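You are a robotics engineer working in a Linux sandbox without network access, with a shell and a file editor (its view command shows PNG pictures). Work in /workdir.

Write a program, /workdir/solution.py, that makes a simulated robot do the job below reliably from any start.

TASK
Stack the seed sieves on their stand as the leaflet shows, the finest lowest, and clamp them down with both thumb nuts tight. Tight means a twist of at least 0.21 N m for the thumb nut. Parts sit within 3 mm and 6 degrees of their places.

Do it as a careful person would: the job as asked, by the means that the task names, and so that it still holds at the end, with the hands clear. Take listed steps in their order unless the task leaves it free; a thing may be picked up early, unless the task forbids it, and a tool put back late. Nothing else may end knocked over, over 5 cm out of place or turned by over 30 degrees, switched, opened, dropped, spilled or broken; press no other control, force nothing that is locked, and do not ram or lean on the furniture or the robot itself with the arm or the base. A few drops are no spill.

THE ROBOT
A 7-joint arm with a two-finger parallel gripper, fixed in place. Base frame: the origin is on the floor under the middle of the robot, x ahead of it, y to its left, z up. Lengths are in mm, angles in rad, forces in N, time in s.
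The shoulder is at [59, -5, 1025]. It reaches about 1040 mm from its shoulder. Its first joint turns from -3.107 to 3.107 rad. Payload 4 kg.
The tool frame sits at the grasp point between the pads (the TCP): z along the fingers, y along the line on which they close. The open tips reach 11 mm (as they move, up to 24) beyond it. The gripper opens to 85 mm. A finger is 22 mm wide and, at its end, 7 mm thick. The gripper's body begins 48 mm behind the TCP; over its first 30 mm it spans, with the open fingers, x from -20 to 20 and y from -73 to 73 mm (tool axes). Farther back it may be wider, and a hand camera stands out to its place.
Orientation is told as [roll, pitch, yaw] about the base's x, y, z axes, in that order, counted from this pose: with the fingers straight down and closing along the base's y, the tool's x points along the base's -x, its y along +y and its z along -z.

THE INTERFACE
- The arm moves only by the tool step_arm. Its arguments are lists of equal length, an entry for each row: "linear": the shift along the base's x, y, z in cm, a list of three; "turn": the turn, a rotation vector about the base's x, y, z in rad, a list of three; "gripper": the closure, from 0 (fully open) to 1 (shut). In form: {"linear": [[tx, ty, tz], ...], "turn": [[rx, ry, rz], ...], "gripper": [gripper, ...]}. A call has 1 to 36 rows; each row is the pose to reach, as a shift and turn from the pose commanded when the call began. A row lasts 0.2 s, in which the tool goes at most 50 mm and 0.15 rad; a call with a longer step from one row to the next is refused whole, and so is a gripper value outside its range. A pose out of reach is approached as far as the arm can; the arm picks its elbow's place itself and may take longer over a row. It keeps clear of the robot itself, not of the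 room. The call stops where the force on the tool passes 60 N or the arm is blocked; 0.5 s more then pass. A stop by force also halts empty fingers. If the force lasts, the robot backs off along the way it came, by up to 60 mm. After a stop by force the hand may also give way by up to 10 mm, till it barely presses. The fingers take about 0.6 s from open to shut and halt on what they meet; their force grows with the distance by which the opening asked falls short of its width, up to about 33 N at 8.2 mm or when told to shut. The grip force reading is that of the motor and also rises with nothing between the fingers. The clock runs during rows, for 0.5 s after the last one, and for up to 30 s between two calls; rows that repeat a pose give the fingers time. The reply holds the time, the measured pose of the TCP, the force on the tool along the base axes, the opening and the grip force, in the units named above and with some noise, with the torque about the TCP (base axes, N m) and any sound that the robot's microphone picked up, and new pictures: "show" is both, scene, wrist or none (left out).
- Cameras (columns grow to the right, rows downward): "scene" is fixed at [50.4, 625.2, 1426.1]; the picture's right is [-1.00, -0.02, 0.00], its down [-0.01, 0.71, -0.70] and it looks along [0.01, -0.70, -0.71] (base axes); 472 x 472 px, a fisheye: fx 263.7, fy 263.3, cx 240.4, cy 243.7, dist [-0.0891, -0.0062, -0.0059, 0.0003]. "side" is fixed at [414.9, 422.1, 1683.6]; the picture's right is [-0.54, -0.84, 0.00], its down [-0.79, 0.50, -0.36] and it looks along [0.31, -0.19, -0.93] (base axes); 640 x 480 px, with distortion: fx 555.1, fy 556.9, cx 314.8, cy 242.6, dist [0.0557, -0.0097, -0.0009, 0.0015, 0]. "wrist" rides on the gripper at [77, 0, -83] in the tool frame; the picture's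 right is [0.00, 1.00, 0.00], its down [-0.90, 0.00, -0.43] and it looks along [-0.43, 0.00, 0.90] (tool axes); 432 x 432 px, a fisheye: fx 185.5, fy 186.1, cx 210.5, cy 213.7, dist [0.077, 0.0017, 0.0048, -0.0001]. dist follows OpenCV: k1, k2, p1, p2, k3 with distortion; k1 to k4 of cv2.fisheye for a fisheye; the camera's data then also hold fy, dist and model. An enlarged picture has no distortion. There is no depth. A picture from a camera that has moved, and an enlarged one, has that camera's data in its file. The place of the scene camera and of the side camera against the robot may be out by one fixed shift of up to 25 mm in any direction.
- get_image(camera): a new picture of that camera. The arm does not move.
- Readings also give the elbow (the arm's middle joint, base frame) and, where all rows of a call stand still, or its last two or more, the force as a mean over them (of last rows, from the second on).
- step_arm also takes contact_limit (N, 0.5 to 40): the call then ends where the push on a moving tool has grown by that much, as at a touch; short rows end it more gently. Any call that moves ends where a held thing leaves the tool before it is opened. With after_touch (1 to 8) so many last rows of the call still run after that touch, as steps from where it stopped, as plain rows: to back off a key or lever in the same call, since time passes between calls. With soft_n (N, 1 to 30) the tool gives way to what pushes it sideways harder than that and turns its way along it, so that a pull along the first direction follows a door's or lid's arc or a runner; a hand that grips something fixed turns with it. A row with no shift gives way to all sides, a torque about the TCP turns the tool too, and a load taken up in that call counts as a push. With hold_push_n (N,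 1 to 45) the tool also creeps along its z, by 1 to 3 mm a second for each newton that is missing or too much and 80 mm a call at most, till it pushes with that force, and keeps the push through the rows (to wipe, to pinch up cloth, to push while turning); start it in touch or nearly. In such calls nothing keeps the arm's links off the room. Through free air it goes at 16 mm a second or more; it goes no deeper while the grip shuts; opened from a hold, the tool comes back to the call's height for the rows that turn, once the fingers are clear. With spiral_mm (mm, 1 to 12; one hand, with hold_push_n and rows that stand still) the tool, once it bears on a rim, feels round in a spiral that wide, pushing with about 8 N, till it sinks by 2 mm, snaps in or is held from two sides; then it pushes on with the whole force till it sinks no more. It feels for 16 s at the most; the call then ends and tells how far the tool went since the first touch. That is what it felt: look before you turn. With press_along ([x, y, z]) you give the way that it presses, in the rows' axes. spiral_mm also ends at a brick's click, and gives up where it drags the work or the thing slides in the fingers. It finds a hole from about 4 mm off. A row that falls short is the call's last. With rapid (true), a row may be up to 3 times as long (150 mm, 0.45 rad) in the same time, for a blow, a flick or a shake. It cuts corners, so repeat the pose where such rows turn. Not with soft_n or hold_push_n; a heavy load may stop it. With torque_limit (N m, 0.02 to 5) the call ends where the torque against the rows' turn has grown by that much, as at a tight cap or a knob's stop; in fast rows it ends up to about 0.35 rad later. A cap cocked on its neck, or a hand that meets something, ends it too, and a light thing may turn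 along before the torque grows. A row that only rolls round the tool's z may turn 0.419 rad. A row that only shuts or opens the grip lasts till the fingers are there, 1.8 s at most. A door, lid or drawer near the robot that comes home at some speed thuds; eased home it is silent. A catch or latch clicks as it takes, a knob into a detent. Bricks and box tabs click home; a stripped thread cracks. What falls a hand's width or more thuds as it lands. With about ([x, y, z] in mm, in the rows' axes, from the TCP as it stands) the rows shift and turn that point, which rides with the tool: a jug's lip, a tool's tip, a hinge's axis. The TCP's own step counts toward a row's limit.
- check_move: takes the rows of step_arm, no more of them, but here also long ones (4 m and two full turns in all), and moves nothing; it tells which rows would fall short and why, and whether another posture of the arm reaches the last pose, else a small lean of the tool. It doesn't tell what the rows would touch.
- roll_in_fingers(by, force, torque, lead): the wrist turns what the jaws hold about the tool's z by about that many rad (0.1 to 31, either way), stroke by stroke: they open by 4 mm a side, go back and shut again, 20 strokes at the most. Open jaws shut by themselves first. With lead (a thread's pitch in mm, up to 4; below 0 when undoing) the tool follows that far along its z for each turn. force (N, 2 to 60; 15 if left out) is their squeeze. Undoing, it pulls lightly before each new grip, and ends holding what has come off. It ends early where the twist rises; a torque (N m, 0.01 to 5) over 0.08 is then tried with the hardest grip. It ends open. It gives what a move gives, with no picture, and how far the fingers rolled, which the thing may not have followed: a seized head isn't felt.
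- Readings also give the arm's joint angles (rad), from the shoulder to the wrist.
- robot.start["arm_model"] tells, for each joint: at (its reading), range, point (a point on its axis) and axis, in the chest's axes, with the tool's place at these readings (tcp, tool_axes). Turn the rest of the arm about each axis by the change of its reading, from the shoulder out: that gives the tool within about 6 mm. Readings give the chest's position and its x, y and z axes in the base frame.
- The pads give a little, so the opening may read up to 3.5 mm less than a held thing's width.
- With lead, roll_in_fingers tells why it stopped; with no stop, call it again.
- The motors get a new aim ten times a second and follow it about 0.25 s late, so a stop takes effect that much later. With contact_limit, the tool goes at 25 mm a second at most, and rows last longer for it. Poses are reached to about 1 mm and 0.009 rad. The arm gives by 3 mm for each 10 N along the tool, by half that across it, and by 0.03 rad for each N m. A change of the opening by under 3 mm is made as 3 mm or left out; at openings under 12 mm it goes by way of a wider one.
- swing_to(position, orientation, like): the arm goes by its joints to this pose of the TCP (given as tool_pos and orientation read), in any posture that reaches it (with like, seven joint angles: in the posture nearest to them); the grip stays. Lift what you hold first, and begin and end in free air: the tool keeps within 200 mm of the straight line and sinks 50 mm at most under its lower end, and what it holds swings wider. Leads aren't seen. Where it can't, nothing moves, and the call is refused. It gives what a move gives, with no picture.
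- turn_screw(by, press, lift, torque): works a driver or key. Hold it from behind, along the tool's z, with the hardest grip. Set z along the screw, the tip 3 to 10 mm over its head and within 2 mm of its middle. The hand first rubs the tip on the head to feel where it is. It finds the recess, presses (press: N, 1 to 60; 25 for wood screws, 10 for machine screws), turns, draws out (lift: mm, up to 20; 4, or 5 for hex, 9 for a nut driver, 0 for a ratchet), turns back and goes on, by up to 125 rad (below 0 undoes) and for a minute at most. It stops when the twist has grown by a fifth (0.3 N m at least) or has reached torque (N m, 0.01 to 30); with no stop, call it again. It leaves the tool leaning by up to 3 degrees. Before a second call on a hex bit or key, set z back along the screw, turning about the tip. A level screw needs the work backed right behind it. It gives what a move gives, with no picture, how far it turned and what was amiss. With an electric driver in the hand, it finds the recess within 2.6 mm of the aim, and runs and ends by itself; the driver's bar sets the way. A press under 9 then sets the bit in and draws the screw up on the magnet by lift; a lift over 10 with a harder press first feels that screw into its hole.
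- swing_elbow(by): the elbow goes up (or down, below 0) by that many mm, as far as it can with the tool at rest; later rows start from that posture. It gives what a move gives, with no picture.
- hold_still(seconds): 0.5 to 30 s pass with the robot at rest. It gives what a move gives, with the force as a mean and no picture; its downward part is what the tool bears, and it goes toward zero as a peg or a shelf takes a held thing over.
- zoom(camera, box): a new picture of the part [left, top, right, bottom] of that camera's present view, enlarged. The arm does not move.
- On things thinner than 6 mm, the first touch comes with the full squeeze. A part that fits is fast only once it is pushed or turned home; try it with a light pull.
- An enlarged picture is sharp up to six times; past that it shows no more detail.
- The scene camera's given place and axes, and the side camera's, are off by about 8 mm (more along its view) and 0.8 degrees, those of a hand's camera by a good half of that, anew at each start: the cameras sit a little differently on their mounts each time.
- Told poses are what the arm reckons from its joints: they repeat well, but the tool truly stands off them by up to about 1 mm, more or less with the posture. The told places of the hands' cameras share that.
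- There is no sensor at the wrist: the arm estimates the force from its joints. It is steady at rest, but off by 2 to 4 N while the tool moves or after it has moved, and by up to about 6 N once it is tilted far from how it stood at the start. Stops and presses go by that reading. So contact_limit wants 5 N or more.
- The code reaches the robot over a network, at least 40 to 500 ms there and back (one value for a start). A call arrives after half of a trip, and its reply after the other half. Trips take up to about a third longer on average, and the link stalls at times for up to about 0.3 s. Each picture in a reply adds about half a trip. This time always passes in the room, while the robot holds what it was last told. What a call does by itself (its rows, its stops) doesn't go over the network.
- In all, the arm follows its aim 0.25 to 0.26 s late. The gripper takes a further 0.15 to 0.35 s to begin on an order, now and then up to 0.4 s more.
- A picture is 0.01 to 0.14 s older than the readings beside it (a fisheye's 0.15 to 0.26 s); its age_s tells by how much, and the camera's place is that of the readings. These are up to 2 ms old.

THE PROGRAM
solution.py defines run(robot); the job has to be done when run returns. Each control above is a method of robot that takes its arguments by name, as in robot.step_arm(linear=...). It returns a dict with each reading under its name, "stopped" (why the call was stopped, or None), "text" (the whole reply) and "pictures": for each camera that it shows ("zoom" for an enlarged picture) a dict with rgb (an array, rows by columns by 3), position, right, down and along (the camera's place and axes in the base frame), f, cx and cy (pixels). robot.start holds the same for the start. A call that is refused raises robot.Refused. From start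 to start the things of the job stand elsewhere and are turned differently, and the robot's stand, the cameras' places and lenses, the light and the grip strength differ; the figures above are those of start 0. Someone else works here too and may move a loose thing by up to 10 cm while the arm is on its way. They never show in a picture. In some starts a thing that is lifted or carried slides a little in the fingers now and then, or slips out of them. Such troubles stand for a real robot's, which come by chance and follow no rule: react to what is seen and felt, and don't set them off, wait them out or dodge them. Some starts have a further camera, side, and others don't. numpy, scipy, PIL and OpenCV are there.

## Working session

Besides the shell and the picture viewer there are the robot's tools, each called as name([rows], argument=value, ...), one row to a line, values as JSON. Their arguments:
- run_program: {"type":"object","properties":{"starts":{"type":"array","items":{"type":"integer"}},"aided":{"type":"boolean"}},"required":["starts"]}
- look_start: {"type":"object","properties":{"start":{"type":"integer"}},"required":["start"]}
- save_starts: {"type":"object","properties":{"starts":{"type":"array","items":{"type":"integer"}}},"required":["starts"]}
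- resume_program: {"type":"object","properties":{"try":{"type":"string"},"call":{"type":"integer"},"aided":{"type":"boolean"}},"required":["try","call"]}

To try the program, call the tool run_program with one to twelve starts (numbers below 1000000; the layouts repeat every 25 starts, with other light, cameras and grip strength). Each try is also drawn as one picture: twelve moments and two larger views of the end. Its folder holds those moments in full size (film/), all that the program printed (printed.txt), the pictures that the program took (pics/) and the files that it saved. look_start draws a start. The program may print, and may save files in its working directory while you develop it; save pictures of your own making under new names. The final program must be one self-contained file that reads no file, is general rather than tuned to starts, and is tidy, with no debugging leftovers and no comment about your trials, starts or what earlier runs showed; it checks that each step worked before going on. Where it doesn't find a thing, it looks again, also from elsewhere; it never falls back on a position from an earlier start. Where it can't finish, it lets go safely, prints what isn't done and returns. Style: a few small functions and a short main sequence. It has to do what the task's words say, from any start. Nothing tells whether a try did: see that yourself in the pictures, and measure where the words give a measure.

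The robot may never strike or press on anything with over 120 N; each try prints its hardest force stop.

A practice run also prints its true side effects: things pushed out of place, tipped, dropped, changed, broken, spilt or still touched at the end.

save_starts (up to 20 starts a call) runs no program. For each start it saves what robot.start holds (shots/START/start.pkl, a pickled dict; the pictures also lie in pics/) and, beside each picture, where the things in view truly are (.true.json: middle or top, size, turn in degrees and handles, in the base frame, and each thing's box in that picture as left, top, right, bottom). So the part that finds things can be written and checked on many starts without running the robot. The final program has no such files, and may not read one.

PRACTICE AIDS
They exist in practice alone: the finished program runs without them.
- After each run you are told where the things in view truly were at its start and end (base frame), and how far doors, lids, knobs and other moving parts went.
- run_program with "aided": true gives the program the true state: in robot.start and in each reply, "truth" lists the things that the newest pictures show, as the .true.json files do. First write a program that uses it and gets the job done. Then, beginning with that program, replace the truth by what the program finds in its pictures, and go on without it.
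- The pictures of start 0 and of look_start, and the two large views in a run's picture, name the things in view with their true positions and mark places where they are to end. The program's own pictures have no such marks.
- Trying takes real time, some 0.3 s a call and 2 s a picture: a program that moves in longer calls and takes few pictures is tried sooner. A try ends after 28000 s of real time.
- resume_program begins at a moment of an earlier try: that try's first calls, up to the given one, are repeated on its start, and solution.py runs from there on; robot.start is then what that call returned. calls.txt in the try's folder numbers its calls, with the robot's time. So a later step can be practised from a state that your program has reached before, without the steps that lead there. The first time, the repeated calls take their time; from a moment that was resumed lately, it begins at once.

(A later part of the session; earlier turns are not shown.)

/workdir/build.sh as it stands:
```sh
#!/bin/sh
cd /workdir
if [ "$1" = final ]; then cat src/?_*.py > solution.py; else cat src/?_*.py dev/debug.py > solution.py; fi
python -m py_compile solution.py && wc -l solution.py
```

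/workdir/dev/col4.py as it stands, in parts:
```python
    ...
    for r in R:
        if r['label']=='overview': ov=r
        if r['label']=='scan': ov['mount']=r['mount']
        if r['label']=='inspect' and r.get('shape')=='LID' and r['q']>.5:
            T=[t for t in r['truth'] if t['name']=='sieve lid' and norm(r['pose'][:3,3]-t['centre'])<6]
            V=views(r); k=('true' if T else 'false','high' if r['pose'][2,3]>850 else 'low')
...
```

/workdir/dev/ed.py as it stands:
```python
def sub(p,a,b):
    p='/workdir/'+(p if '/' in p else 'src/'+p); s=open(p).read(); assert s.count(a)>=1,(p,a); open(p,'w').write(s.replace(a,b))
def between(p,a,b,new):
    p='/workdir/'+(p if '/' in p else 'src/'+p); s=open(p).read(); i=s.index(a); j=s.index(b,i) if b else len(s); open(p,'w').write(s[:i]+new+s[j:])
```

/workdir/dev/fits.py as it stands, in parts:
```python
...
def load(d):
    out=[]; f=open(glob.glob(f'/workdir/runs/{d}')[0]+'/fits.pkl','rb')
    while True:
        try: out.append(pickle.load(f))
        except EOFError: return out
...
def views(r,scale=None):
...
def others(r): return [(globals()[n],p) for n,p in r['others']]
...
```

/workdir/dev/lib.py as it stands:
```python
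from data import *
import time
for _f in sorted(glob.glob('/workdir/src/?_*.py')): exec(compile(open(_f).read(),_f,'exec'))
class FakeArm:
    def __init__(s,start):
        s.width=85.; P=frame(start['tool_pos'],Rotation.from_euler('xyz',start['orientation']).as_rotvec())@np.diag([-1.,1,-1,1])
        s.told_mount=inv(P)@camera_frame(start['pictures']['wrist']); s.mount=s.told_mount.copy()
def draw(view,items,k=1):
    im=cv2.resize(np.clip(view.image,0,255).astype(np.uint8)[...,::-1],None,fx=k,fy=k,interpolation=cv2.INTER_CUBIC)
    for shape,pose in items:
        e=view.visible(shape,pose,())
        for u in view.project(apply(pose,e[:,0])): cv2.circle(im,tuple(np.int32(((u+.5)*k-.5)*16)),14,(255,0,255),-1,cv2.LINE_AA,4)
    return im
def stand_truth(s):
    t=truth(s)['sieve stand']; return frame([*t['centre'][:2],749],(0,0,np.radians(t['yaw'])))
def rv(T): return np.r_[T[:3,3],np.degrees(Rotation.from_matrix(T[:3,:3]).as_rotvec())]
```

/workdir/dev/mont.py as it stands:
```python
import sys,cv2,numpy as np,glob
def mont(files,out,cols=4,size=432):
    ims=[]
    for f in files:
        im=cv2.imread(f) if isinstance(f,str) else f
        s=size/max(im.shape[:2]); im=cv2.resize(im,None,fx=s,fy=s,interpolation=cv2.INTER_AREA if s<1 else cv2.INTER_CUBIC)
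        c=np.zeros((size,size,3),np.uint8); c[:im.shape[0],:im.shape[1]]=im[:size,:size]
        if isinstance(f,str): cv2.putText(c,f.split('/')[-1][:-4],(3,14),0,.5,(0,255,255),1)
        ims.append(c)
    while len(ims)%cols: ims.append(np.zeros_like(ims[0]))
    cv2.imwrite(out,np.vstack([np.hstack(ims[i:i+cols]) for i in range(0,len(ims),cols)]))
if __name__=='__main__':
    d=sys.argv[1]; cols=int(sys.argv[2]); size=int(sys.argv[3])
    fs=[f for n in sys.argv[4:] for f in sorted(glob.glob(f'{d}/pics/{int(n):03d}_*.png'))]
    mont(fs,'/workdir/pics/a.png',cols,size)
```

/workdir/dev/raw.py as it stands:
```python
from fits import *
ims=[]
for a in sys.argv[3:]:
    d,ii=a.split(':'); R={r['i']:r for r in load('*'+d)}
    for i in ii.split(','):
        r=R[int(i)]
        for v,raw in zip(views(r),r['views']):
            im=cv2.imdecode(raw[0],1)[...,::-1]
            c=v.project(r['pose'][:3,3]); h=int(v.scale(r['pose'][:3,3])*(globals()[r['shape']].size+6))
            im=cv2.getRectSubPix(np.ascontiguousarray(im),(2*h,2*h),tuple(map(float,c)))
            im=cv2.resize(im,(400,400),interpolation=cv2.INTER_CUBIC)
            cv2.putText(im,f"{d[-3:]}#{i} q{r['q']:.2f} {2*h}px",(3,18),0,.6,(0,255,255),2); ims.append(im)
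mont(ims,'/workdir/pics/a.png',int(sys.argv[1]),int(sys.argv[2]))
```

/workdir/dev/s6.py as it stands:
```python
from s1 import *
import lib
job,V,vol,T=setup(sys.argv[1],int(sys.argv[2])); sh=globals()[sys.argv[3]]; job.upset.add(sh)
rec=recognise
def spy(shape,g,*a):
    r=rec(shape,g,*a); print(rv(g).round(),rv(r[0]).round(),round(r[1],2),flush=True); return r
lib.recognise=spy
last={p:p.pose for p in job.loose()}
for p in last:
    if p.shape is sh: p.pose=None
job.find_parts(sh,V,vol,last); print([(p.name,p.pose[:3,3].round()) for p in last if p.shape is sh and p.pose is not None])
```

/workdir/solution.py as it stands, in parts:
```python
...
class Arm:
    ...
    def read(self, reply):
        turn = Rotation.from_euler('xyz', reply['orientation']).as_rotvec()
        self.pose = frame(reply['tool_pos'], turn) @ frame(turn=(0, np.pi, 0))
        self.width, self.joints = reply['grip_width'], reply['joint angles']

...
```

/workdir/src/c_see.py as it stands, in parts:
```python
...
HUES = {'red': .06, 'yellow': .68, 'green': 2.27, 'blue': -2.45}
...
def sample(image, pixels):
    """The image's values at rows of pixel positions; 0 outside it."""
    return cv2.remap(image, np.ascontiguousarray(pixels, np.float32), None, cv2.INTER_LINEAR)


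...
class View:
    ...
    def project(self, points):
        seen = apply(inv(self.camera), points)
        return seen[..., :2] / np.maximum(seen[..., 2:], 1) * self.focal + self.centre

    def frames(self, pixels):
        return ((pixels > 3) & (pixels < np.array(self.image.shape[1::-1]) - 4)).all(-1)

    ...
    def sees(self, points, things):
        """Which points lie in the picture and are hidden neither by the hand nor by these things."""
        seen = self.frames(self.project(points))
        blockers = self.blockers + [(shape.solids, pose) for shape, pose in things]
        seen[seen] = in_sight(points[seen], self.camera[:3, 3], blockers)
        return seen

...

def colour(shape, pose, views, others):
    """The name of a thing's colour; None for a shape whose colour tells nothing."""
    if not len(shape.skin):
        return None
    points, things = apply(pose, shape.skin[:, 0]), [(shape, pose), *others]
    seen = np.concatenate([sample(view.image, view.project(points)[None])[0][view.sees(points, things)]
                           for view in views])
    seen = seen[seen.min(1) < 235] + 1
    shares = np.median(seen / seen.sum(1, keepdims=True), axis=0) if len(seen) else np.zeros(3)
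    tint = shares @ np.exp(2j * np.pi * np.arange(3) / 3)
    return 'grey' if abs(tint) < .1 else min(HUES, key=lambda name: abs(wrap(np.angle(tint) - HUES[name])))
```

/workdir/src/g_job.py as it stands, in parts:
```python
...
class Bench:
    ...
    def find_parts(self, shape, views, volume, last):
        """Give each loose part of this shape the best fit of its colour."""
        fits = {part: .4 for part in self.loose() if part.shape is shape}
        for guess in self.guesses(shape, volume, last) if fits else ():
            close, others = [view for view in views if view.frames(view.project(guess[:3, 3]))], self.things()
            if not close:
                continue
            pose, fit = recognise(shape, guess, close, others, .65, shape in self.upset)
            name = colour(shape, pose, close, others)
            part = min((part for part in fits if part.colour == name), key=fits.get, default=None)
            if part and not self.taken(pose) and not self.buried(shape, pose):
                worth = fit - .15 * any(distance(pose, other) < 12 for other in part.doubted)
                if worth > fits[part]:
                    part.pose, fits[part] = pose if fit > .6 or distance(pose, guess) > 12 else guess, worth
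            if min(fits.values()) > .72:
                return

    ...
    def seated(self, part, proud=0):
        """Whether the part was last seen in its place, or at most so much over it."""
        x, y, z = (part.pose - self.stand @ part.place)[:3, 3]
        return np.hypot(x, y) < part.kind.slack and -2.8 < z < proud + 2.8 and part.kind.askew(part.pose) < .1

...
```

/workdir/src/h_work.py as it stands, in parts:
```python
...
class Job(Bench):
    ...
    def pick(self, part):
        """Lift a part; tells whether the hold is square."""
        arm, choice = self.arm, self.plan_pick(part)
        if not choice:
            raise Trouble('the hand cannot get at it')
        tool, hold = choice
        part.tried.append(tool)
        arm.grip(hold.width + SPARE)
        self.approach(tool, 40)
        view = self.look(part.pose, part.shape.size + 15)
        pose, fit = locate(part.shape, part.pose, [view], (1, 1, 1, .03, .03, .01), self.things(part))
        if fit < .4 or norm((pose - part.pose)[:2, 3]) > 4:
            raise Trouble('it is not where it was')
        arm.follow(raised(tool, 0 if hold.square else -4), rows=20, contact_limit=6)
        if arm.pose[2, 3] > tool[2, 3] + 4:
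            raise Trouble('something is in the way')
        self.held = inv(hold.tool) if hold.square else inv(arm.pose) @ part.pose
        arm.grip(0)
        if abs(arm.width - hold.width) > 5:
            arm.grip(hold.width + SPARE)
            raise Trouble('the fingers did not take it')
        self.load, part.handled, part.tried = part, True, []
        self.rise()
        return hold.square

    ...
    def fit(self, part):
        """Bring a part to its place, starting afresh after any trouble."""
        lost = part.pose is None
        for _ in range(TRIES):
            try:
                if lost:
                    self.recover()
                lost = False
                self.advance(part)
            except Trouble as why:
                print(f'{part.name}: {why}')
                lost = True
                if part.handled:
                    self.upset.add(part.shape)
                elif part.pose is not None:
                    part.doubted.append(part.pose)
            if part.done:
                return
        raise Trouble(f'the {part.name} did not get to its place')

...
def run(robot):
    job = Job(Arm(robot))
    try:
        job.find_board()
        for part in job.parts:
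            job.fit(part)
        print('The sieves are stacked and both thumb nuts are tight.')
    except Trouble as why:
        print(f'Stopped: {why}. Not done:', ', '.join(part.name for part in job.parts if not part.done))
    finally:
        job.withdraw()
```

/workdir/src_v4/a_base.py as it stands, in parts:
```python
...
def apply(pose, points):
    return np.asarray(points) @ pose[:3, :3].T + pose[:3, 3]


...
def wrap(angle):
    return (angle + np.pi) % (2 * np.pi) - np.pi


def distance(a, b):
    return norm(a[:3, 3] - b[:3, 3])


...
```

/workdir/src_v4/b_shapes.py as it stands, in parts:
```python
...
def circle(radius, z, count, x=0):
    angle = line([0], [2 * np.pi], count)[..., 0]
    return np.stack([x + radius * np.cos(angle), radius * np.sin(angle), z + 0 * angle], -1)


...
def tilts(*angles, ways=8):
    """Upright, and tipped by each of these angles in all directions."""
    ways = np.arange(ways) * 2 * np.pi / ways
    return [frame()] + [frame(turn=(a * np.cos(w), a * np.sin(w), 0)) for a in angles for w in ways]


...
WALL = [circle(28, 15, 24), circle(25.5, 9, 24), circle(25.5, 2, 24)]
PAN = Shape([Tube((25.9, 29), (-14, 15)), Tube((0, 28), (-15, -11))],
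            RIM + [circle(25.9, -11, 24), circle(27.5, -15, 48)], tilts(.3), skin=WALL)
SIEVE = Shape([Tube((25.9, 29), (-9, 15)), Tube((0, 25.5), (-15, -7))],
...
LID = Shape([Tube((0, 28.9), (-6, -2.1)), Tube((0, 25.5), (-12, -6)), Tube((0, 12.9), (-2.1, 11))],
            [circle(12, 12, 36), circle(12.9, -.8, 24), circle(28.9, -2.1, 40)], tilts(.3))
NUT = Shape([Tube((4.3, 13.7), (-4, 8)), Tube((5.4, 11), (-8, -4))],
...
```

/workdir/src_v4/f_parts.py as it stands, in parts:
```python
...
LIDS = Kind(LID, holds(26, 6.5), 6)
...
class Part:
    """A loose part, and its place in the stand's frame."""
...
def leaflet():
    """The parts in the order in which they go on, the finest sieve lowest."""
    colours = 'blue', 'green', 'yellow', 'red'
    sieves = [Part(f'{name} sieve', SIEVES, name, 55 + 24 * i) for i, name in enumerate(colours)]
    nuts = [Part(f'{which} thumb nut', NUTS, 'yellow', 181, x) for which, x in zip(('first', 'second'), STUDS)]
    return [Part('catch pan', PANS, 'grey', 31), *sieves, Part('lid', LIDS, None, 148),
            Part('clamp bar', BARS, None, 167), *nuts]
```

```bash
cd /workdir; export OMP_NUM_THREADS=1 OPENBLAS_NUM_THREADS=1; python - <<'E'
import sys; sys.path.insert(0,'dev')
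from ed import *
sub('b_shapes.py','''circle(27.5, -15, 48)], tilts(.3), skin=WALL)''','''circle(27.5, -15, 48)], tilts(.3), skin=WALL + [circle(22, -15, 24)])''')
sub('b_shapes.py','''circle(28.9, -2.1, 40)], tilts(.3))''','''circle(28.9, -2.1, 40)], tilts(.3),
            skin=[circle(25, -2.1, 24)])''')
between('c_see.py','def colour(',None,'''def colour(shape, pose, views, others):
    """The name of a thing's colour; None if it does not show."""
    if not len(shape.skin):
        return None
    points, things = apply(pose, shape.skin[:, 0]), [(shape, pose), *others]
    seen = np.concatenate([sample(view.image, view.project(points)[None])[0][view.sees(points, things)]
                           for view in views])
    if not len(seen):
        return None
    seen = seen[seen.min(1) < 235] + 1  # glare tells nothing
    shares = np.median(seen / seen.sum(1, keepdims=True), axis=0) if len(seen) else np.zeros(3)
    tint = shares @ np.exp(2j * np.pi * np.arange(3) / 3)
    return 'grey' if abs(tint) < .1 else min(HUES, key=lambda name: abs(wrap(np.angle(tint) - HUES[name])))


''')
sub('f_parts.py',"Part('lid', LIDS, None, 148)","Part('lid', LIDS, 'grey', 148)")
sub('g_job.py',"worth = fit - .15 * any(distance(pose, other) < 12 for other in part.doubted)","worth = fit - .15 * sum(distance(pose, other) < 12 for other in part.doubted)")
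sub('h_work.py',"self.load, part.handled, part.tried = part, True, []","self.load, part.handled, part.tried, part.doubted = part, True, [], []")
sub('h_work.py','''                elif part.pose is not None:
                    part.doubted.append(part.pose)
''','''                if part.pose is not None and part is not self.load and not self.seated(part, part.kind.proud):
                    part.doubted.append(part.pose)
''')
E
./build.sh; tail -c 200 src/c_see.py | cat -A | tail -5; cd dev; python s6.py 036_start305 42 LID; grep -l "true tilt 1[0-9][0-9] catch pan\|true tilt [89][0-9] catch pan" ../runs/*/log.txt; grep -h "inspect PAN" ../runs/*/log.txt | grep -E "true tilt ([2-9][0-9]|1[0-9][0-9])" | cut -c1-160
```

```text
1344 solution.py
) if len(seen) else np.zeros(3)$
    tint = shares @ np.exp(2j * np.pi * np.arange(3) / 3)$
    return 'grey' if abs(tint) < .1 else min(HUES, key=lambda name: abs(wrap(np.angle(tint) - HUES[name])))$
$
$
[603.   6. 761.   0.   0. -90.] [602.   3. 762.   0.  -0. -90.] 0.67
[556. 115. 898.   0.   0.  -0.] [ 556.  116.  889. -179.    0.    0.] 1.0
[665. 435. 769.  -0.  19. -89.] [ 671.  433.  760. -121.  124.  -14.] 0.42
[470.  93. 761.  19.   0. -89.] [486.  95. 746. -88.  81.  -2.] 0.45
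[ 403. -102.  761.  -13.   13.  -89.] [ 401. -100.  759.   89.   82.  -62.] 0.25
[703. 435. 761. -13. -13. -89.] [ 700.  431.  751.  118. -118.   27.] 0.34
[808. 255. 771. -69.  69. -69.] [808. 250. 771. -65.  33. -92.] 0.17
[691. 462. 771.  69.  69. -69.] [683. 465. 762. -90. -44. -51.] 0.3
[380. -75. 771. -69.  69. -69.] [381. -70. 780. 101.  -8. -99.] 0.21
[377. -52. 771. -69.  69. -69.] [ 372.  -65.  740. -104.  113.  -59.] 0.22
[812. 173. 771.  69. -69. -69.] [814. 182. 772. -54.  42. -72.] 0.16
[806. -33. 771.  69. -69. -69.] [796. -33. 773. -58.  42. -96.] 0.12
[806. 128. 771.  69. -69. -69.] [798. 114. 769. -48.  48. -80.] 0.14
[806. 153. 771.  69. -69. -69.] [816. 154. 771. -71.  28. -87.] 0.13
[808. -48. 771.  69. -69. -69.] [813. -49. 739. -40.  42. -81.] 0.14
[808. 113. 771.  69. -69. -69.] [ 816.  121.  754.   51. -110.  -37.] 0.12
[808. -67. 771.  69. -69. -69.] [816. -76. 769. -37.  56. -60.] 0.14
[379. -93. 771. -69.  69. -69.] [389. -83. 789.  56. -61. -78.] 0.23
[808.  92. 771.  69. -69. -69.] [816.  92. 767. -82.  45. -91.] 0.13
[('lid', array([602.,   3., 762.]))]
../runs/020_start0/log.txt
../runs/020_start1/log.txt
../runs/021_start0/log.txt
../runs/021_start1/log.txt
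../runs/021_start9/log.txt
../runs/022_start27/log.txt
../runs/022_start53/log.txt
../runs/022_start9/log.txt
../runs/023_start27/log.txt
../runs/023_start4/log.txt
../runs/023_start5/log.txt
../runs/023_start8/log.txt
../runs/024_start214/log.txt
[473  1124]   fit#21 inspect PAN q 0.57 moved [ -2.3   4.2   7.7 -11.2  -6.1  -0.2] tilt 8.7 err [-5.4  3.1 -4.4] true tilt 180 catch pan
[305   643]   fit#15 inspect PAN q 0.64 moved [ 0.8 -0.7  0.3  0.4 -0.4 -0.1] tilt 0.9 err [ 0.2  0.  -0.6] true tilt 180 catch pan
[331   822]   fit#15 inspect PAN q 0.82 moved [ 0.2 -0.2 -0.1  0.7  0.5 -0. ] tilt 0.3 err [-0.1  0.8  0.1] true tilt 180 catch pan
[315   783]   fit#15 inspect PAN q 0.85 moved [-0.1 -0.2 -0.7  0.2  0.1  0. ] tilt 0.2 err [-0.3 -0.4  0.4] true tilt 180 catch pan
[357   869]   fit#18 inspect PAN q 0.88 moved [-0.2 -0.1 -0.5  0.1 -0.2  0. ] tilt 0.1 err [ 0.3 -0.9 -0. ] true tilt 180 catch pan
[402   963]   fit#21 inspect PAN q 0.86 moved [-0.2  0.1 -0.7 -0.1 -0.   0. ] tilt 0.2 err [ 0.2 -0.2  0.4] true tilt 180 catch pan
[108   177]   fit#6 inspect PAN q 0.79 moved [ 0.2 -0.2  0.2  0.1 -0.   0.1] tilt 89.9 err [-0.6  1.2  0.1] true tilt 90 catch pan
```

```bash
cd /workdir/dev; export OMP_NUM_THREADS=1 OPENBLAS_NUM_THREADS=1; cat > col5.py <<'E'
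from fits import *
want={'catch pan':'grey','sieve lid':'grey','thumb nut':'yellow',**{c+' sieve':c for c in HUES}}
key={'PAN':'pan','LID':'lid','NUT':'nut','SIEVE':'sieve'}; n=ups=0
for d in sorted(sum([glob.glob('/workdir/runs/'+a) for a in sys.argv[1:]],[])):
    try: R=load(d.split('/')[-1])
    except Exception as e: continue
    ov=None
    for r in R:
        if r['label']=='overview': ov=r
        if r['label']=='scan': ov['mount']=r['mount']
        if r['label']=='inspect' and r.get('shape') in key and r['q']>.45:
            T=[t for t in r['truth'] if t['name'] in want and t['name'].endswith(key[r['shape']]) and norm(r['pose'][:3,3]-t['centre'])<5]
            if not T: continue
            sh=globals()[r['shape']]; c=colour(sh,r['pose'],views(r),others(r)); n+=1; c2=c
            if T[0]['tilt']>45:
                ups+=1
                if ov and any('centre' in t and t['name']==T[0]['name'] and norm(np.subtract(t['centre'],T[0]['centre']))<3 for t in ov['truth']):
                    close=[v for v in views(ov) if v.frames(v.project(r['pose'][:3,3]))]; c2=colour(sh,r['pose'],close,others(r))
            if {c,c2}!={want[T[0]['name']]}: print(d[-12:],r['i'],T[0]['name'],T[0]['tilt'],c,c2,round(r['q'],2))
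print(n,ups)
E
timeout 560 python col5.py '02[1-4]_*' '033_*' '035_*' '036_*'
```

```text
024_start214 6 catch pan 90 yellow yellow 0.79
1037 39
```

```bash
cd /workdir/dev; export OMP_NUM_THREADS=1 OPENBLAS_NUM_THREADS=1; python raw.py 3 330 024_start214:6; cat > /tmp/t.py <<'E'
import sys; sys.path.insert(0,'/workdir/dev')
from fits import *
R=load('024_start214'); r=[r for r in R if r['i']==6][0]; V=views(r); pose=r['pose']
ov=[x for x in R if x['label']=='overview' and x['i']<6][-1]
close=[v for v in views(ov) if v.frames(v.project(pose[:3,3]))]
for name,VV in(('close',V),('survey',close)):
  for c in [circle(28, 15, 24), circle(25.5, 9, 24), circle(25.5, 2, 24),circle(22,-15,24),circle(29.2,0,24),circle(15,-10.8,24),PAN.skin]:
    pts=apply(pose,c[:,0]); seen=np.concatenate([sample(v.image,v.project(pts)[None])[0][v.sees(pts,[(PAN,pose),*others(r)])] for v in VV])
    n=len(seen); seen=seen[seen.min(1)<235]+1
    if len(seen): s=np.median(seen/seen.sum(1,keepdims=True),0); print(name,c[0,0].round(),n,len(seen),s.round(3),abs(s@np.exp(2j*np.pi*np.arange(3)/3)).round(3),np.median(seen,0).round())
E
python /tmp/t.py
```

```text
close [28.  4. 15.] 32 32 [0.41 0.36 0.23] 0.162 [82. 75. 49.]
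close [25.  3.  9.] 11 11 [0.38 0.35 0.28] 0.092 [19. 16. 12.]
close [25.  3.  2.] 2 1 [0.35 0.35 0.3 ] 0.054 [71. 70. 60.]
close [ 22.   3. -15.] 24 24 [0.43 0.37 0.2 ] 0.202 [127. 108.  61.]
close [29.  4.  0.] 36 35 [0.38 0.35 0.28] 0.091 [95. 89. 68.]
close [ 15.   2. -11.] 15 11 [0.32 0.34 0.33] 0.015 [158. 164. 162.]
close [28.  4. 15.] 69 68 [0.42 0.36 0.21] 0.185 [108.  93.  57.]
survey [28.  4. 15.] 24 24 [0.41 0.36 0.24] 0.149 [86. 77. 52.]
survey [25.  3.  9.] 2 2 [0.35 0.34 0.31] 0.033 [156. 160. 156.]
survey [25.  3.  2.] 4 3 [0.37 0.34 0.29] 0.07 [90. 84. 70.]
survey [ 22.   3. -15.] 113 113 [0.42 0.37 0.21] 0.191 [130. 113.  64.]
survey [29.  4.  0.] 74 71 [0.38 0.35 0.27] 0.095 [102.  89.  68.]
survey [ 15.   2. -11.] 20 16 [0.32 0.34 0.34] 0.02 [207. 218. 218.]
survey [28.  4. 15.] 143 142 [0.42 0.36 0.21] 0.188 [128. 110.  63.]
```

View /workdir/pics/a.png

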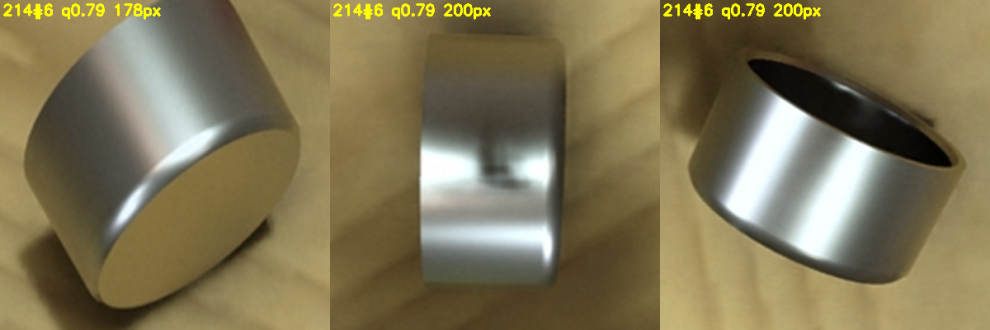

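```bash
cd /workdir; export OMP_NUM_THREADS=1 OPENBLAS_NUM_THREADS=1; python - <<'E'
import sys; sys.path.insert(0,'dev')
from ed import *
sub('b_shapes.py','''circle(27.5, -15, 48)], tilts(.3), skin=WALL + [circle(22, -15, 24)])''','''circle(27.5, -15, 48)], tilts(.3),
            skin=WALL + [circle(20, -15, 24)] + [circle(29, z, 24) for z in (-6, 0, 6)])''')
sub('c_see.py','''    seen = np.concatenate([sample(view.image''','''    if shape is PAN:  # its steel mirrors the board, except at the top
        points = points[points[:, 2] > points[:, 2].max() - 7]
    seen = np.concatenate([sample(view.image''')
E
./build.sh; cd dev; cat > col6.py <<'E'
from fits import *
def tint(pose,V,oth):
    points=apply(pose,PAN.skin[:,0]); points = points[points[:, 2] > points[:, 2].max() - 7]
    seen = np.concatenate([sample(view.image, view.project(points)[None])[0][view.sees(points, [(PAN,pose),*oth])] for view in V])
    n=len(seen); seen = seen[seen.min(1) < 235] + 1
    return abs((np.median(seen / seen.sum(1, keepdims=True), axis=0) if len(seen) else np.zeros(3)) @ np.exp(2j * np.pi * np.arange(3) / 3))
out={}
for d in sorted(sum([glob.glob('/workdir/runs/'+a) for a in sys.argv[1:]],[])):
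    try: R=load(d.split('/')[-1])
    except Exception: continue
    ov=None
    for r in R:
        if r['label']=='overview': ov=r
        if r['label']=='scan': ov['mount']=r['mount']
        if r['label']=='inspect' and r.get('shape')=='PAN' and r['q']>.5:
            T=[t for t in r['truth'] if t['name']=='catch pan' and norm(r['pose'][:3,3]-t['centre'])<5]
            if not T: continue
            k=round(T[0]['tilt']/90)*90
            out.setdefault(('close',k),[]).append(tint(r['pose'],views(r),others(r)))
            if ov and any(t['name']=='catch pan' and norm(np.subtract(t['centre'],T[0]['centre']))<3 for t in ov['truth']):
                close=[v for v in views(ov) if v.frames(v.project(r['guess'][:3,3]))]
                if close: out.setdefault(('survey',k),[]).append(tint(r['guess'],close,others(r)))
for k,a in sorted(out.items()): print(k,len(a),np.percentile(a,[0,50,95,100]).round(3))
E
timeout 560 python col6.py '02[1-5]_*' '033_*' '035_*' '036_*'
```

```text
1347 solution.py
('close', 0) 145 [0.   0.02 0.04 0.05]
('close', 90) 1 [0.02 0.02 0.02 0.02]
('close', 180) 5 [0.01 0.02 0.03 0.03]
('survey', 0) 79 [0.01 0.02 0.06 0.07]
('survey', 90) 1 [0.04 0.04 0.04 0.04]
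('survey', 180) 5 [0.01 0.01 0.04 0.05]
```

run_program(starts=[305,306,310,314,318,319,321,323,327,329,330,338], aided=true)

```text
start 305: the program ran to its end; ended at 1366 s after 514 calls; force stops 0; side effects: none; picture: runs/037_start305/film.png
truly, at the start (base frame, mm): sieve stand middle [556.0, 115.0, 842.0], turned 180.0 degrees; catch pan middle [498.0, 276.0, 764.0], turned -90.0 degrees; blue sieve middle [630.0, -94.0, 764.0], turned -123.0 degrees; green sieve middle [539.0, 408.0, 764.0], turned 85.0 degrees; yellow sieve middle [498.0, 6.0, 764.0], turned -90.0 degrees; red sieve middle [611.0, 314.0, 764.0], turned 4.0 degrees; sieve lid middle [603.0, 6.0, 761.0], turned -90.0 degrees; clamp bar middle [440.0, 59.0, 755.0], turned -94.0 degrees; thumb nut middle [620.0, 404.0, 757.0], turned 33.0 degrees; thumb nut middle [507.0, -51.0, 757.0], turned -96.0 degrees; sieve board middle [583.0, 141.0, 750.0], turned -90.0 degrees
truly, at the end (base frame, mm): sieve stand middle [556.0, 115.0, 842.0], turned 180.0 degrees; catch pan middle [556.0, 116.0, 780.0], turned -77.0 degrees; blue sieve middle [557.0, 116.0, 804.0], turned -77.0 degrees; green sieve middle [556.0, 116.0, 828.0], turned 81.0 degrees; yellow sieve middle [557.0, 116.0, 852.0], turned -105.0 degrees; red sieve middle [557.0, 115.0, 876.0], turned -14.0 degrees; sieve lid middle [557.0, 116.0, 897.0], turned -83.0 degrees; clamp bar middle [555.0, 116.0, 916.0], turned 0.0 degrees; thumb nut middle [500.0, 116.0, 930.0], turned 11.0 degrees; thumb nut middle [612.0, 115.0, 930.0], turned -80.0 degrees; sieve board middle [583.0, 141.0, 750.0], turned -90.0 degrees
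catch pan: stopped in row 7: the held thing left the tool; the commanded pose is now the measured one
yellow sieve: it is not where it was
The sieves are stacked and both thumb nuts are tight.

start 306: the program ran to its end; ended at 1572 s after 625 calls; force stops 0; side effects: none; picture: runs/037_start306/film.png
truly, at the start (base frame, mm): sieve stand middle [679.0, 40.0, 842.0], turned -90.0 degrees; catch pan middle [574.0, 136.0, 764.0], turned 121.0 degrees; blue sieve middle [681.0, -179.0, 764.0], turned 90.0 degrees; green sieve middle [707.0, 303.0, 764.0], turned 85.0 degrees; yellow sieve middle [581.0, -94.0, 764.0], turned 57.0 degrees; red sieve middle [687.0, 187.0, 764.0], turned -84.0 degrees; sieve lid middle [692.0, -101.0, 761.0], turned 85.0 degrees; clamp bar middle [825.0, 74.0, 761.0], turned -92.0 degrees; thumb nut middle [839.0, 180.0, 757.0], turned 115.0 degrees; thumb nut middle [575.0, -17.0, 757.0], turned -172.0 degrees; sieve board middle [689.0, 40.0, 750.0], turned -90.0 degrees
truly, at the end (base frame, mm): sieve stand middle [679.0, 40.0, 842.0], turned -90.0 degrees; catch pan middle [679.0, 40.0, 780.0], turned 123.0 degrees; blue sieve middle [679.0, 40.0, 804.0], turned 143.0 degrees; green sieve middle [679.0, 41.0, 828.0], turned 109.0 degrees; yellow sieve middle [679.0, 40.0, 852.0], turned 147.0 degrees; red sieve middle [679.0, 40.0, 876.0], turned -64.0 degrees; sieve lid middle [679.0, 41.0, 897.0], turned 103.0 degrees; clamp bar middle [679.0, 41.0, 916.0], turned -90.0 degrees; thumb nut middle [679.0, 96.0, 930.0], turned 107.0 degrees; thumb nut middle [679.0, -16.0, 930.0], turned -158.0 degrees; sieve board middle [689.0, 40.0, 750.0], turned -90.0 degrees
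catch pan: stopped in row 7: the held thing left the tool; the commanded pose is now the measured one
yellow sieve: stopped in row 7: the held thing left the tool; the commanded pose is now the measured one
yellow sieve: stopped in row 4: the held thing left the tool; the commanded pose is now the measured one
The sieves are stacked and both thumb nuts are tight.

start 310: the program ran to its end; ended at 1312 s after 456 calls; force stops 0; side effects: none; picture: runs/037_start310/film.png
truly, at the start (base frame, mm): sieve stand middle [679.0, 140.0, 842.0], turned -90.0 degrees; catch pan middle [653.0, 309.0, 764.0], turned 121.0 degrees; blue sieve middle [746.0, -114.0, 764.0], turned 144.0 degrees; green sieve middle [542.0, 130.0, 764.0], turned 29.0 degrees; yellow sieve middle [603.0, -75.0, 764.0], turned 69.0 degrees; red sieve middle [753.0, 263.0, 764.0], turned -10.0 degrees; sieve lid middle [739.0, 15.0, 761.0], turned -159.0 degrees; clamp bar middle [824.0, 84.0, 761.0], turned -90.0 degrees; thumb nut middle [579.0, 419.0, 754.0], turned 144.0 degrees; thumb nut middle [759.0, 141.0, 757.0], turned -9.0 degrees; clear tube middle [776.0, -275.0, 806.0], turned -90.0 degrees; walnut peg middle [798.0, -335.0, 790.0], turned -90.0 degrees; sieve board middle [689.0, 140.0, 750.0], turned -90.0 degrees; clear tube middle [836.0, -275.0, 806.0], turned -90.0 degrees
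truly, at the end (base frame, mm): sieve stand middle [679.0, 140.0, 842.0], turned -90.0 degrees; catch pan middle [680.0, 140.0, 780.0], turned 128.0 degrees; blue sieve middle [680.0, 140.0, 804.0], turned -159.0 degrees; green sieve middle [680.0, 141.0, 828.0], turned 61.0 degrees; yellow sieve middle [680.0, 141.0, 852.0], turned 125.0 degrees; red sieve middle [680.0, 140.0, 876.0], turned 23.0 degrees; sieve lid middle [679.0, 140.0, 897.0], turned -152.0 degrees; clamp bar middle [680.0, 141.0, 916.0], turned -90.0 degrees; thumb nut middle [679.0, 196.0, 930.0], turned 74.0 degrees; thumb nut middle [679.0, 84.0, 930.0], turned 34.0 degrees; sieve board middle [689.0, 140.0, 750.0], turned -90.0 degrees
The sieves are stacked and both thumb nuts are tight.

start 314: the program ran to its end; ended at 1180 s after 437 calls; force stops 0; side effects: none; picture: runs/037_start314/film.png
truly, at the start (base frame, mm): sieve stand middle [679.0, 140.0, 842.0], turned -90.0 degrees; catch pan middle [646.0, 283.0, 764.0], turned 2.0 degrees; blue sieve middle [598.0, -38.0, 764.0], turned 33.0 degrees; green sieve middle [521.0, 408.0, 762.0], turned -119.0 degrees; yellow sieve middle [577.0, 98.0, 764.0], turned -10.0 degrees; red sieve middle [759.0, 317.0, 764.0], turned 158.0 degrees; sieve lid middle [709.0, 5.0, 761.0], turned -90.0 degrees; clamp bar middle [820.0, 69.0, 762.0], turned -81.0 degrees; thumb nut middle [567.0, 178.0, 757.0], turned 48.0 degrees; thumb nut middle [688.0, -90.0, 757.0], turned 133.0 degrees; sieve board middle [689.0, 140.0, 750.0], turned -90.0 degrees
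truly, at the end (base frame, mm): sieve stand middle [679.0, 140.0, 842.0], turned -90.0 degrees; catch pan middle [680.0, 140.0, 780.0], turned 28.0 degrees; blue sieve middle [680.0, 140.0, 804.0], turned 72.0 degrees; green sieve middle [680.0, 141.0, 828.0], turned -67.0 degrees; yellow sieve middle [681.0, 140.0, 852.0], turned 16.0 degrees; red sieve middle [680.0, 141.0, 876.0], turned -160.0 degrees; sieve lid middle [680.0, 140.0, 897.0], turned -42.0 degrees; clamp bar middle [679.0, 141.0, 916.0], turned 90.0 degrees; thumb nut middle [679.0, 196.0, 930.0], turned 30.0 degrees; thumb nut middle [679.0, 84.0, 930.0], turned 140.0 degrees; sieve board middle [689.0, 140.0, 750.0], turned -90.0 degrees
The sieves are stacked and both thumb nuts are tight.

start 318: the program ran to its end; ended at 1154 s after 421 calls; force stops 0; side effects: none; picture: runs/037_start318/film.png
truly, at the start (base frame, mm): sieve stand middle [629.0, 190.0, 842.0], turned -90.0 degrees; catch pan middle [528.0, 357.0, 764.0], turned 7.0 degrees; blue sieve middle [680.0, -51.0, 764.0], turned 84.0 degrees; green sieve middle [514.0, 245.0, 764.0], turned -180.0 degrees; yellow sieve middle [531.0, 12.0, 764.0], turned 165.0 degrees; red sieve middle [645.0, 326.0, 764.0], turned -131.0 degrees; sieve lid middle [722.0, 46.0, 761.0], turned 135.0 degrees; clamp bar middle [755.0, 213.0, 765.0], turned 110.0 degrees; thumb nut middle [550.0, 434.0, 757.0], turned -99.0 degrees; thumb nut middle [534.0, -64.0, 757.0], turned 93.0 degrees
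truly, at the end (base frame, mm): sieve stand middle [629.0, 190.0, 842.0], turned -90.0 degrees; catch pan middle [630.0, 191.0, 780.0], turned 8.0 degrees; blue sieve middle [630.0, 190.0, 804.0], turned 133.0 degrees; green sieve middle [629.0, 190.0, 828.0], turned -155.0 degrees; yellow sieve middle [629.0, 191.0, 852.0], turned -160.0 degrees; red sieve middle [630.0, 190.0, 876.0], turned -122.0 degrees; sieve lid middle [630.0, 190.0, 897.0], turned 158.0 degrees; clamp bar middle [630.0, 191.0, 916.0], turned -90.0 degrees; thumb nut middle [629.0, 246.0, 930.0], turned -130.0 degrees; thumb nut middle [630.0, 134.0, 930.0], turned 92.0 degrees; sieve board middle [639.0, 190.0, 750.0], turned -90.0 degrees
The sieves are stacked and both thumb nuts are tight.

start 319: the program ran to its end; ended at 1436 s after 546 calls; force stops 0; side effects: none; picture: runs/037_start319/film.png
truly, at the start (base frame, mm): sieve stand middle [629.0, 190.0, 842.0], turned -90.0 degrees; catch pan middle [562.0, 318.0, 764.0], turned -179.0 degrees; blue sieve middle [530.0, 86.0, 764.0], turned 94.0 degrees; green sieve middle [580.0, 437.0, 764.0], turned -6.0 degrees; yellow sieve middle [531.0, 178.0, 764.0], turned -91.0 degrees; red sieve middle [691.0, 369.0, 764.0], turned 96.0 degrees; sieve lid middle [659.0, 55.0, 761.0], turned -90.0 degrees; clamp bar middle [787.0, 68.0, 755.0], turned 117.0 degrees; thumb nut middle [486.0, 375.0, 757.0], turned 90.0 degrees; thumb nut middle [603.0, -4.0, 757.0], turned -9.0 degrees; clear tube middle [726.0, -225.0, 806.0], turned -90.0 degrees; walnut peg middle [748.0, -285.0, 790.0], turned -90.0 degrees; clear tube middle [786.0, -225.0, 806.0], turned -90.0 degrees; clear tube middle [846.0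, -225.0, 806.0], turned -90.0 degrees; oak upright middle [876.0, -285.0, 821.0], turned -90.0 degrees
truly, at the end (base frame, mm): sieve stand middle [629.0, 191.0, 842.0], turned -90.0 degrees; catch pan middle [629.0, 191.0, 780.0], turned -161.0 degrees; blue sieve middle [629.0, 191.0, 804.0], turned 138.0 degrees; green sieve middle [630.0, 192.0, 828.0], turned 1.0 degrees; yellow sieve middle [630.0, 191.0, 852.0], turned -64.0 degrees; red sieve middle [629.0, 191.0, 876.0], turned 115.0 degrees; sieve lid middle [629.0, 191.0, 897.0], turned -67.0 degrees; clamp bar middle [628.0, 191.0, 916.0], turned -90.0 degrees; thumb nut middle [629.0, 135.0, 930.0], turned -111.0 degrees; thumb nut middle [629.0, 247.0, 930.0], turned 3.0 degrees; sieve board middle [639.0, 190.0, 750.0], turned -90.0 degrees
lid: stopped in row 6: the held thing left the tool; the commanded pose is now the measured one
first thumb nut: stopped in row 4: the held thing left the tool; the commanded pose is now the measured one
The sieves are stacked and both thumb nuts are tight.

start 321: the program ran to its end; ended at 1378 s after 511 calls; force stops 0; side effects: none; picture: runs/037_start321/film.png
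truly, at the start (base frame, mm): sieve stand middle [679.0, 140.0, 842.0], turned -90.0 degrees; catch pan middle [652.0, 297.0, 764.0], turned 62.0 degrees; blue sieve middle [683.0, -100.0, 764.0], turned 163.0 degrees; green sieve middle [521.0, 293.0, 762.0], turned 107.0 degrees; yellow sieve middle [663.0, -17.0, 764.0], turned -176.0 degrees; red sieve middle [746.0, 267.0, 764.0], turned -9.0 degrees; sieve lid middle [748.0, 9.0, 761.0], turned -39.0 degrees; clamp bar middle [818.0, 187.0, 763.0], turned 17.0 degrees; thumb nut middle [572.0, 180.0, 757.0], turned 55.0 degrees; thumb nut middle [595.0, -61.0, 757.0], turned 115.0 degrees; clear tube middle [776.0, -275.0, 806.0], turned -90.0 degrees; walnut peg middle [798.0, -335.0, 790.0], turned -90.0 degrees; clear tube middle [836.0, -275.0, 806.0], turned -90.0 degrees
truly, at the end (base frame, mm): sieve stand middle [679.0, 140.0, 842.0], turned -90.0 degrees; catch pan middle [680.0, 140.0, 780.0], turned 71.0 degrees; blue sieve middle [680.0, 140.0, 804.0], turned -144.0 degrees; green sieve middle [680.0, 140.0, 828.0], turned 151.0 degrees; yellow sieve middle [679.0, 140.0, 852.0], turned -129.0 degrees; red sieve middle [680.0, 139.0, 876.0], turned 20.0 degrees; sieve lid middle [679.0, 139.0, 897.0], turned -1.0 degrees; clamp bar middle [679.0, 141.0, 916.0], turned 90.0 degrees; thumb nut middle [679.0, 196.0, 930.0], turned 29.0 degrees; thumb nut middle [679.0, 84.0, 930.0], turned 120.0 degrees; sieve board middle [689.0, 140.0, 750.0], turned -90.0 degrees
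red sieve: stopped in row 5: the held thing left the tool; the commanded pose is now the measured one
first thumb nut: it is not where it was
The sieves are stacked and both thumb nuts are tight.

start 323: the program ran to its end; ended at 1136 s after 420 calls; force stops 0; side effects: none; picture: runs/037_start323/film.png
truly, at the start (base frame, mm): sieve stand middle [629.0, 190.0, 842.0], turned -90.0 degrees; catch pan middle [527.0, 239.0, 764.0], turned -15.0 degrees; blue sieve middle [648.0, -33.0, 764.0], turned 1.0 degrees; green sieve middle [545.0, 415.0, 764.0], turned -23.0 degrees; yellow sieve middle [554.0, 55.0, 764.0], turned -90.0 degrees; red sieve middle [684.0, 335.0, 764.0], turned -90.0 degrees; sieve lid middle [677.0, 65.0, 761.0], turned 85.0 degrees; clamp bar middle [762.0, 167.0, 764.0], turned 29.0 degrees; thumb nut middle [486.0, 337.0, 757.0], turned 122.0 degrees; thumb nut middle [536.0, -12.0, 757.0], turned 176.0 degrees; sieve board middle [639.0, 190.0, 750.0], turned -90.0 degrees
truly, at the end (base frame, mm): sieve stand middle [629.0, 190.0, 842.0], turned -90.0 degrees; catch pan middle [630.0, 190.0, 780.0], turned -1.0 degrees; blue sieve middle [630.0, 190.0, 804.0], turned -17.0 degrees; green sieve middle [630.0, 191.0, 828.0], turned -19.0 degrees; yellow sieve middle [630.0, 192.0, 852.0], turned -51.0 degrees; red sieve middle [630.0, 191.0, 876.0], turned -83.0 degrees; sieve lid middle [630.0, 190.0, 897.0], turned 121.0 degrees; clamp bar middle [630.0, 191.0, 916.0], turned 90.0 degrees; thumb nut middle [629.0, 134.0, 930.0], turned 83.0 degrees; thumb nut middle [629.0, 246.0, 930.0], turned -167.0 degrees; sieve board middle [639.0, 190.0, 750.0], turned -90.0 degrees
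The sieves are stacked and both thumb nuts are tight.

start 327: the program ran to its end; ended at 1681 s after 698 calls; force stops 0; side effects: none; picture: runs/037_start327/film.png
truly, at the start (base frame, mm): sieve stand middle [629.0, 140.0, 842.0], turned -90.0 degrees; catch pan middle [528.0, 220.0, 764.0], turned -84.0 degrees; blue sieve middle [613.0, -94.0, 764.0], turned 32.0 degrees; green sieve middle [570.0, 370.0, 764.0], turned 140.0 degrees; yellow sieve middle [554.0, 5.0, 764.0], turned -90.0 degrees; red sieve middle [639.0, 265.0, 764.0], turned -159.0 degrees; sieve lid middle [652.0, -5.0, 761.0], turned 87.0 degrees; clamp bar middle [777.0, 319.0, 755.0], turned 112.0 degrees; thumb nut middle [521.0, 158.0, 757.0], turned -9.0 degrees; thumb nut middle [524.0, -90.0, 757.0], turned -87.0 degrees
truly, at the end (base frame, mm): sieve stand middle [629.0, 140.0, 842.0], turned -90.0 degrees; catch pan middle [629.0, 139.0, 780.0], turned -72.0 degrees; blue sieve middle [629.0, 140.0, 804.0], turned -139.0 degrees; green sieve middle [629.0, 140.0, 828.0], turned 158.0 degrees; yellow sieve middle [629.0, 139.0, 852.0], turned -95.0 degrees; red sieve middle [630.0, 140.0, 876.0], turned -162.0 degrees; sieve lid middle [629.0, 139.0, 897.0], turned 100.0 degrees; clamp bar middle [628.0, 141.0, 916.0], turned 89.0 degrees; thumb nut middle [629.0, 84.0, 930.0], turned -18.0 degrees; thumb nut middle [629.0, 196.0, 930.0], turned -58.0 degrees; sieve board middle [639.0, 140.0, 750.0], turned -90.0 degrees
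blue sieve: stopped in row 7: the held thing left the tool; the commanded pose is now the measured one
yellow sieve: stopped in row 6: the held thing left the tool; the commanded pose is now the measured one
yellow sieve: stopped in row 4: the held thing left the tool; the commanded pose is now the measured one
first thumb nut: stopped in row 5: the held thing left the tool; the commanded pose is now the measured one
second thumb nut: it is not where it was
The sieves are stacked and both thumb nuts are tight.

start 329: the program ran to its end; ended at 1341 s after 520 calls; force stops 0; side effects: none; picture: runs/037_start329/film.png
truly, at the start (base frame, mm): sieve stand middle [629.0, 140.0, 842.0], turned -90.0 degrees; catch pan middle [611.0, 285.0, 764.0], turned -177.0 degrees; blue sieve middle [723.0, -59.0, 764.0], turned 34.0 degrees; green sieve middle [491.0, 98.0, 764.0], turned -178.0 degrees; yellow sieve middle [571.0, -3.0, 764.0], turned -157.0 degrees; red sieve middle [719.0, 309.0, 764.0], turned -114.0 degrees; sieve lid middle [531.0, 240.0, 761.0], turned 11.0 degrees; clamp bar middle [761.0, 151.0, 763.0], turned -62.0 degrees; thumb nut middle [486.0, 370.0, 757.0], turned -49.0 degrees; thumb nut middle [573.0, -73.0, 757.0], turned -157.0 degrees
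truly, at the end (base frame, mm): sieve stand middle [629.0, 141.0, 842.0], turned -90.0 degrees; catch pan middle [629.0, 141.0, 780.0], turned -16.0 degrees; blue sieve middle [629.0, 140.0, 804.0], turned 84.0 degrees; green sieve middle [630.0, 140.0, 828.0], turned -145.0 degrees; yellow sieve middle [630.0, 141.0, 852.0], turned 4.0 degrees; red sieve middle [630.0, 141.0, 876.0], turned -97.0 degrees; sieve lid middle [629.0, 141.0, 897.0], turned 18.0 degrees; clamp bar middle [630.0, 141.0, 916.0], turned 90.0 degrees; thumb nut middle [629.0, 197.0, 930.0], turned -75.0 degrees; thumb nut middle [629.0, 85.0, 930.0], turned -156.0 degrees; sieve board middle [639.0, 140.0, 750.0], turned -90.0 degrees
catch pan: stopped in row 5: the held thing left the tool; the commanded pose is now the measured one
red sieve: it is not where it was
The sieves are stacked and both thumb nuts are tight.

start 330: the program ran to its end; ended at 1102 s after 424 calls; force stops 0; side effects: none; picture: runs/037_start330/film.png
truly, at the start (base frame, mm): sieve stand middle [556.0, 115.0, 842.0], turned 180.0 degrees; catch pan middle [498.0, 276.0, 764.0], turned -90.0 degrees; blue sieve middle [630.0, -94.0, 764.0], turned -123.0 degrees; green sieve middle [539.0, 408.0, 764.0], turned 85.0 degrees; yellow sieve middle [498.0, 6.0, 764.0], turned -90.0 degrees; red sieve middle [611.0, 314.0, 764.0], turned 4.0 degrees; sieve lid middle [603.0, 6.0, 761.0], turned -90.0 degrees; clamp bar middle [440.0, 59.0, 755.0], turned -94.0 degrees; thumb nut middle [620.0, 404.0, 757.0], turned 33.0 degrees; thumb nut middle [507.0, -51.0, 757.0], turned -96.0 degrees; sieve board middle [583.0, 141.0, 750.0], turned -90.0 degrees
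truly, at the end (base frame, mm): sieve stand middle [556.0, 115.0, 842.0], turned 180.0 degrees; catch pan middle [556.0, 115.0, 780.0], turned -78.0 degrees; blue sieve middle [556.0, 115.0, 804.0], turned -75.0 degrees; green sieve middle [556.0, 115.0, 828.0], turned 87.0 degrees; yellow sieve middle [556.0, 114.0, 852.0], turned -51.0 degrees; red sieve middle [557.0, 114.0, 876.0], turned -11.0 degrees; sieve lid middle [557.0, 114.0, 897.0], turned -81.0 degrees; clamp bar middle [555.0, 114.0, 916.0], turned 180.0 degrees; thumb nut middle [500.0, 115.0, 930.0], turned 1.0 degrees; thumb nut middle [612.0, 115.0, 930.0], turned -31.0 degrees; sieve board middle [583.0, 141.0, 750.0], turned -90.0 degrees
The sieves are stacked and both thumb nuts are tight.

start 338: the program ran to its end; ended at 1424 s after 485 calls; force stops 0; side effects: none; picture: runs/037_start338/film.png
truly, at the start (base frame, mm): sieve stand middle [539.0, 247.0, 842.0], turned -45.0 degrees; catch pan middle [406.0, 310.0, 764.0], turned 137.0 degrees; blue sieve middle [740.0, 119.0, 764.0], turned 38.0 degrees; green sieve middle [266.0, 327.0, 764.0], turned -135.0 degrees; yellow sieve middle [573.0, 75.0, 764.0], turned 59.0 degrees; red sieve middle [425.0, 428.0, 764.0], turned 145.0 degrees; sieve lid middle [611.0, 148.0, 761.0], turned -43.0 degrees; clamp bar middle [653.0, 338.0, 762.0], turned 149.0 degrees; thumb nut middle [504.0, 461.0, 757.0], turned -151.0 degrees; thumb nut middle [661.0, 87.0, 757.0], turned -18.0 degrees; sieve board middle [546.0, 254.0, 750.0], turned -45.0 degrees; fleece middle [392.0, 640.0, 757.0], its own corners [[494.0, 606.0, 741.0], [456.0, 715.0, 742.0], [306.0, 626.0, 741.0], [354.0, 517.0, 741.0]], 28%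 lying open
truly, at the end (base frame, mm): sieve stand middle [538.0, 247.0, 842.0], turned -45.0 degrees; catch pan middle [538.0, 247.0, 780.0], turned 99.0 degrees; blue sieve middle [539.0, 247.0, 804.0], turned 31.0 degrees; green sieve middle [539.0, 247.0, 828.0], turned 63.0 degrees; yellow sieve middle [539.0, 247.0, 852.0], turned 47.0 degrees; red sieve middle [539.0, 247.0, 876.0], turned 97.0 degrees; sieve lid middle [538.0, 247.0, 897.0], turned -9.0 degrees; clamp bar middle [539.0, 247.0, 916.0], turned 136.0 degrees; thumb nut middle [499.0, 286.0, 930.0], turned -175.0 degrees; thumb nut middle [578.0, 207.0, 930.0], turned -18.0 degrees; sieve board middle [546.0, 254.0, 750.0], turned -45.0 degrees
truly, parts that move: brown kit box left lid wing turns from 90 (shut) to 0 (open) degrees: 0 at the start, 0 to 0 on the way, 0 at the end; brown kit box left back ear turns from 90 (shut) to 0 (open) degrees: 0 at the start, 0 to 0 on the way, 0 at the end; brown kit box left side turns from 90 (shut) to 0 (open) degrees: 0 at the start, 0 to 0 on the way, 0 at the end; brown kit box left front ear turns from 90 (shut) to 0 (open) degrees: -0 at the start, -0 to -0 on the way, -0 at the end
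green sieve: stopped in row 7: the held thing left the tool; the commanded pose is now the measured one
The sieves are stacked and both thumb nuts are tight.
```

```bash
cd /workdir; rm -rf src_v5; cp -r src src_v5; ./build.sh final; awk 'length>120' solution.py | wc -l; grep -n -i -E "open\(|pickle|truth|debug|trial|start [0-9]|imwrite" solution.py; python -m pyflakes solution.py 2>&1 | head; python - <<'E'
import ast,re
s=open('/workdir/solution.py').read(); t=ast.parse(s)
names=[n.name for n in ast.walk(t) if isinstance(n,(ast.FunctionDef,ast.ClassDef))]+[x.id for n in t.body if isinstance(n,ast.Assign) for g in n.targets for x in ast.walk(g) if isinstance(x,ast.Name)]
print('unused:',[n for n in set(names) if len(re.findall(r'\b'+n+r'\b',s))<2 and n not in('run',)])
E
md5sum solution.py; ls runs | grep -oE 'start[0-9]+' | sed 's/start//' | sort -n | uniq | tail -5
```

```text
1253 solution.py
0
python3.13: No module named pyflakes
unused: []
1c90fb0e06a1602c61c1cd4f4ef46e6d  solution.py
338
343
345
347
350
```

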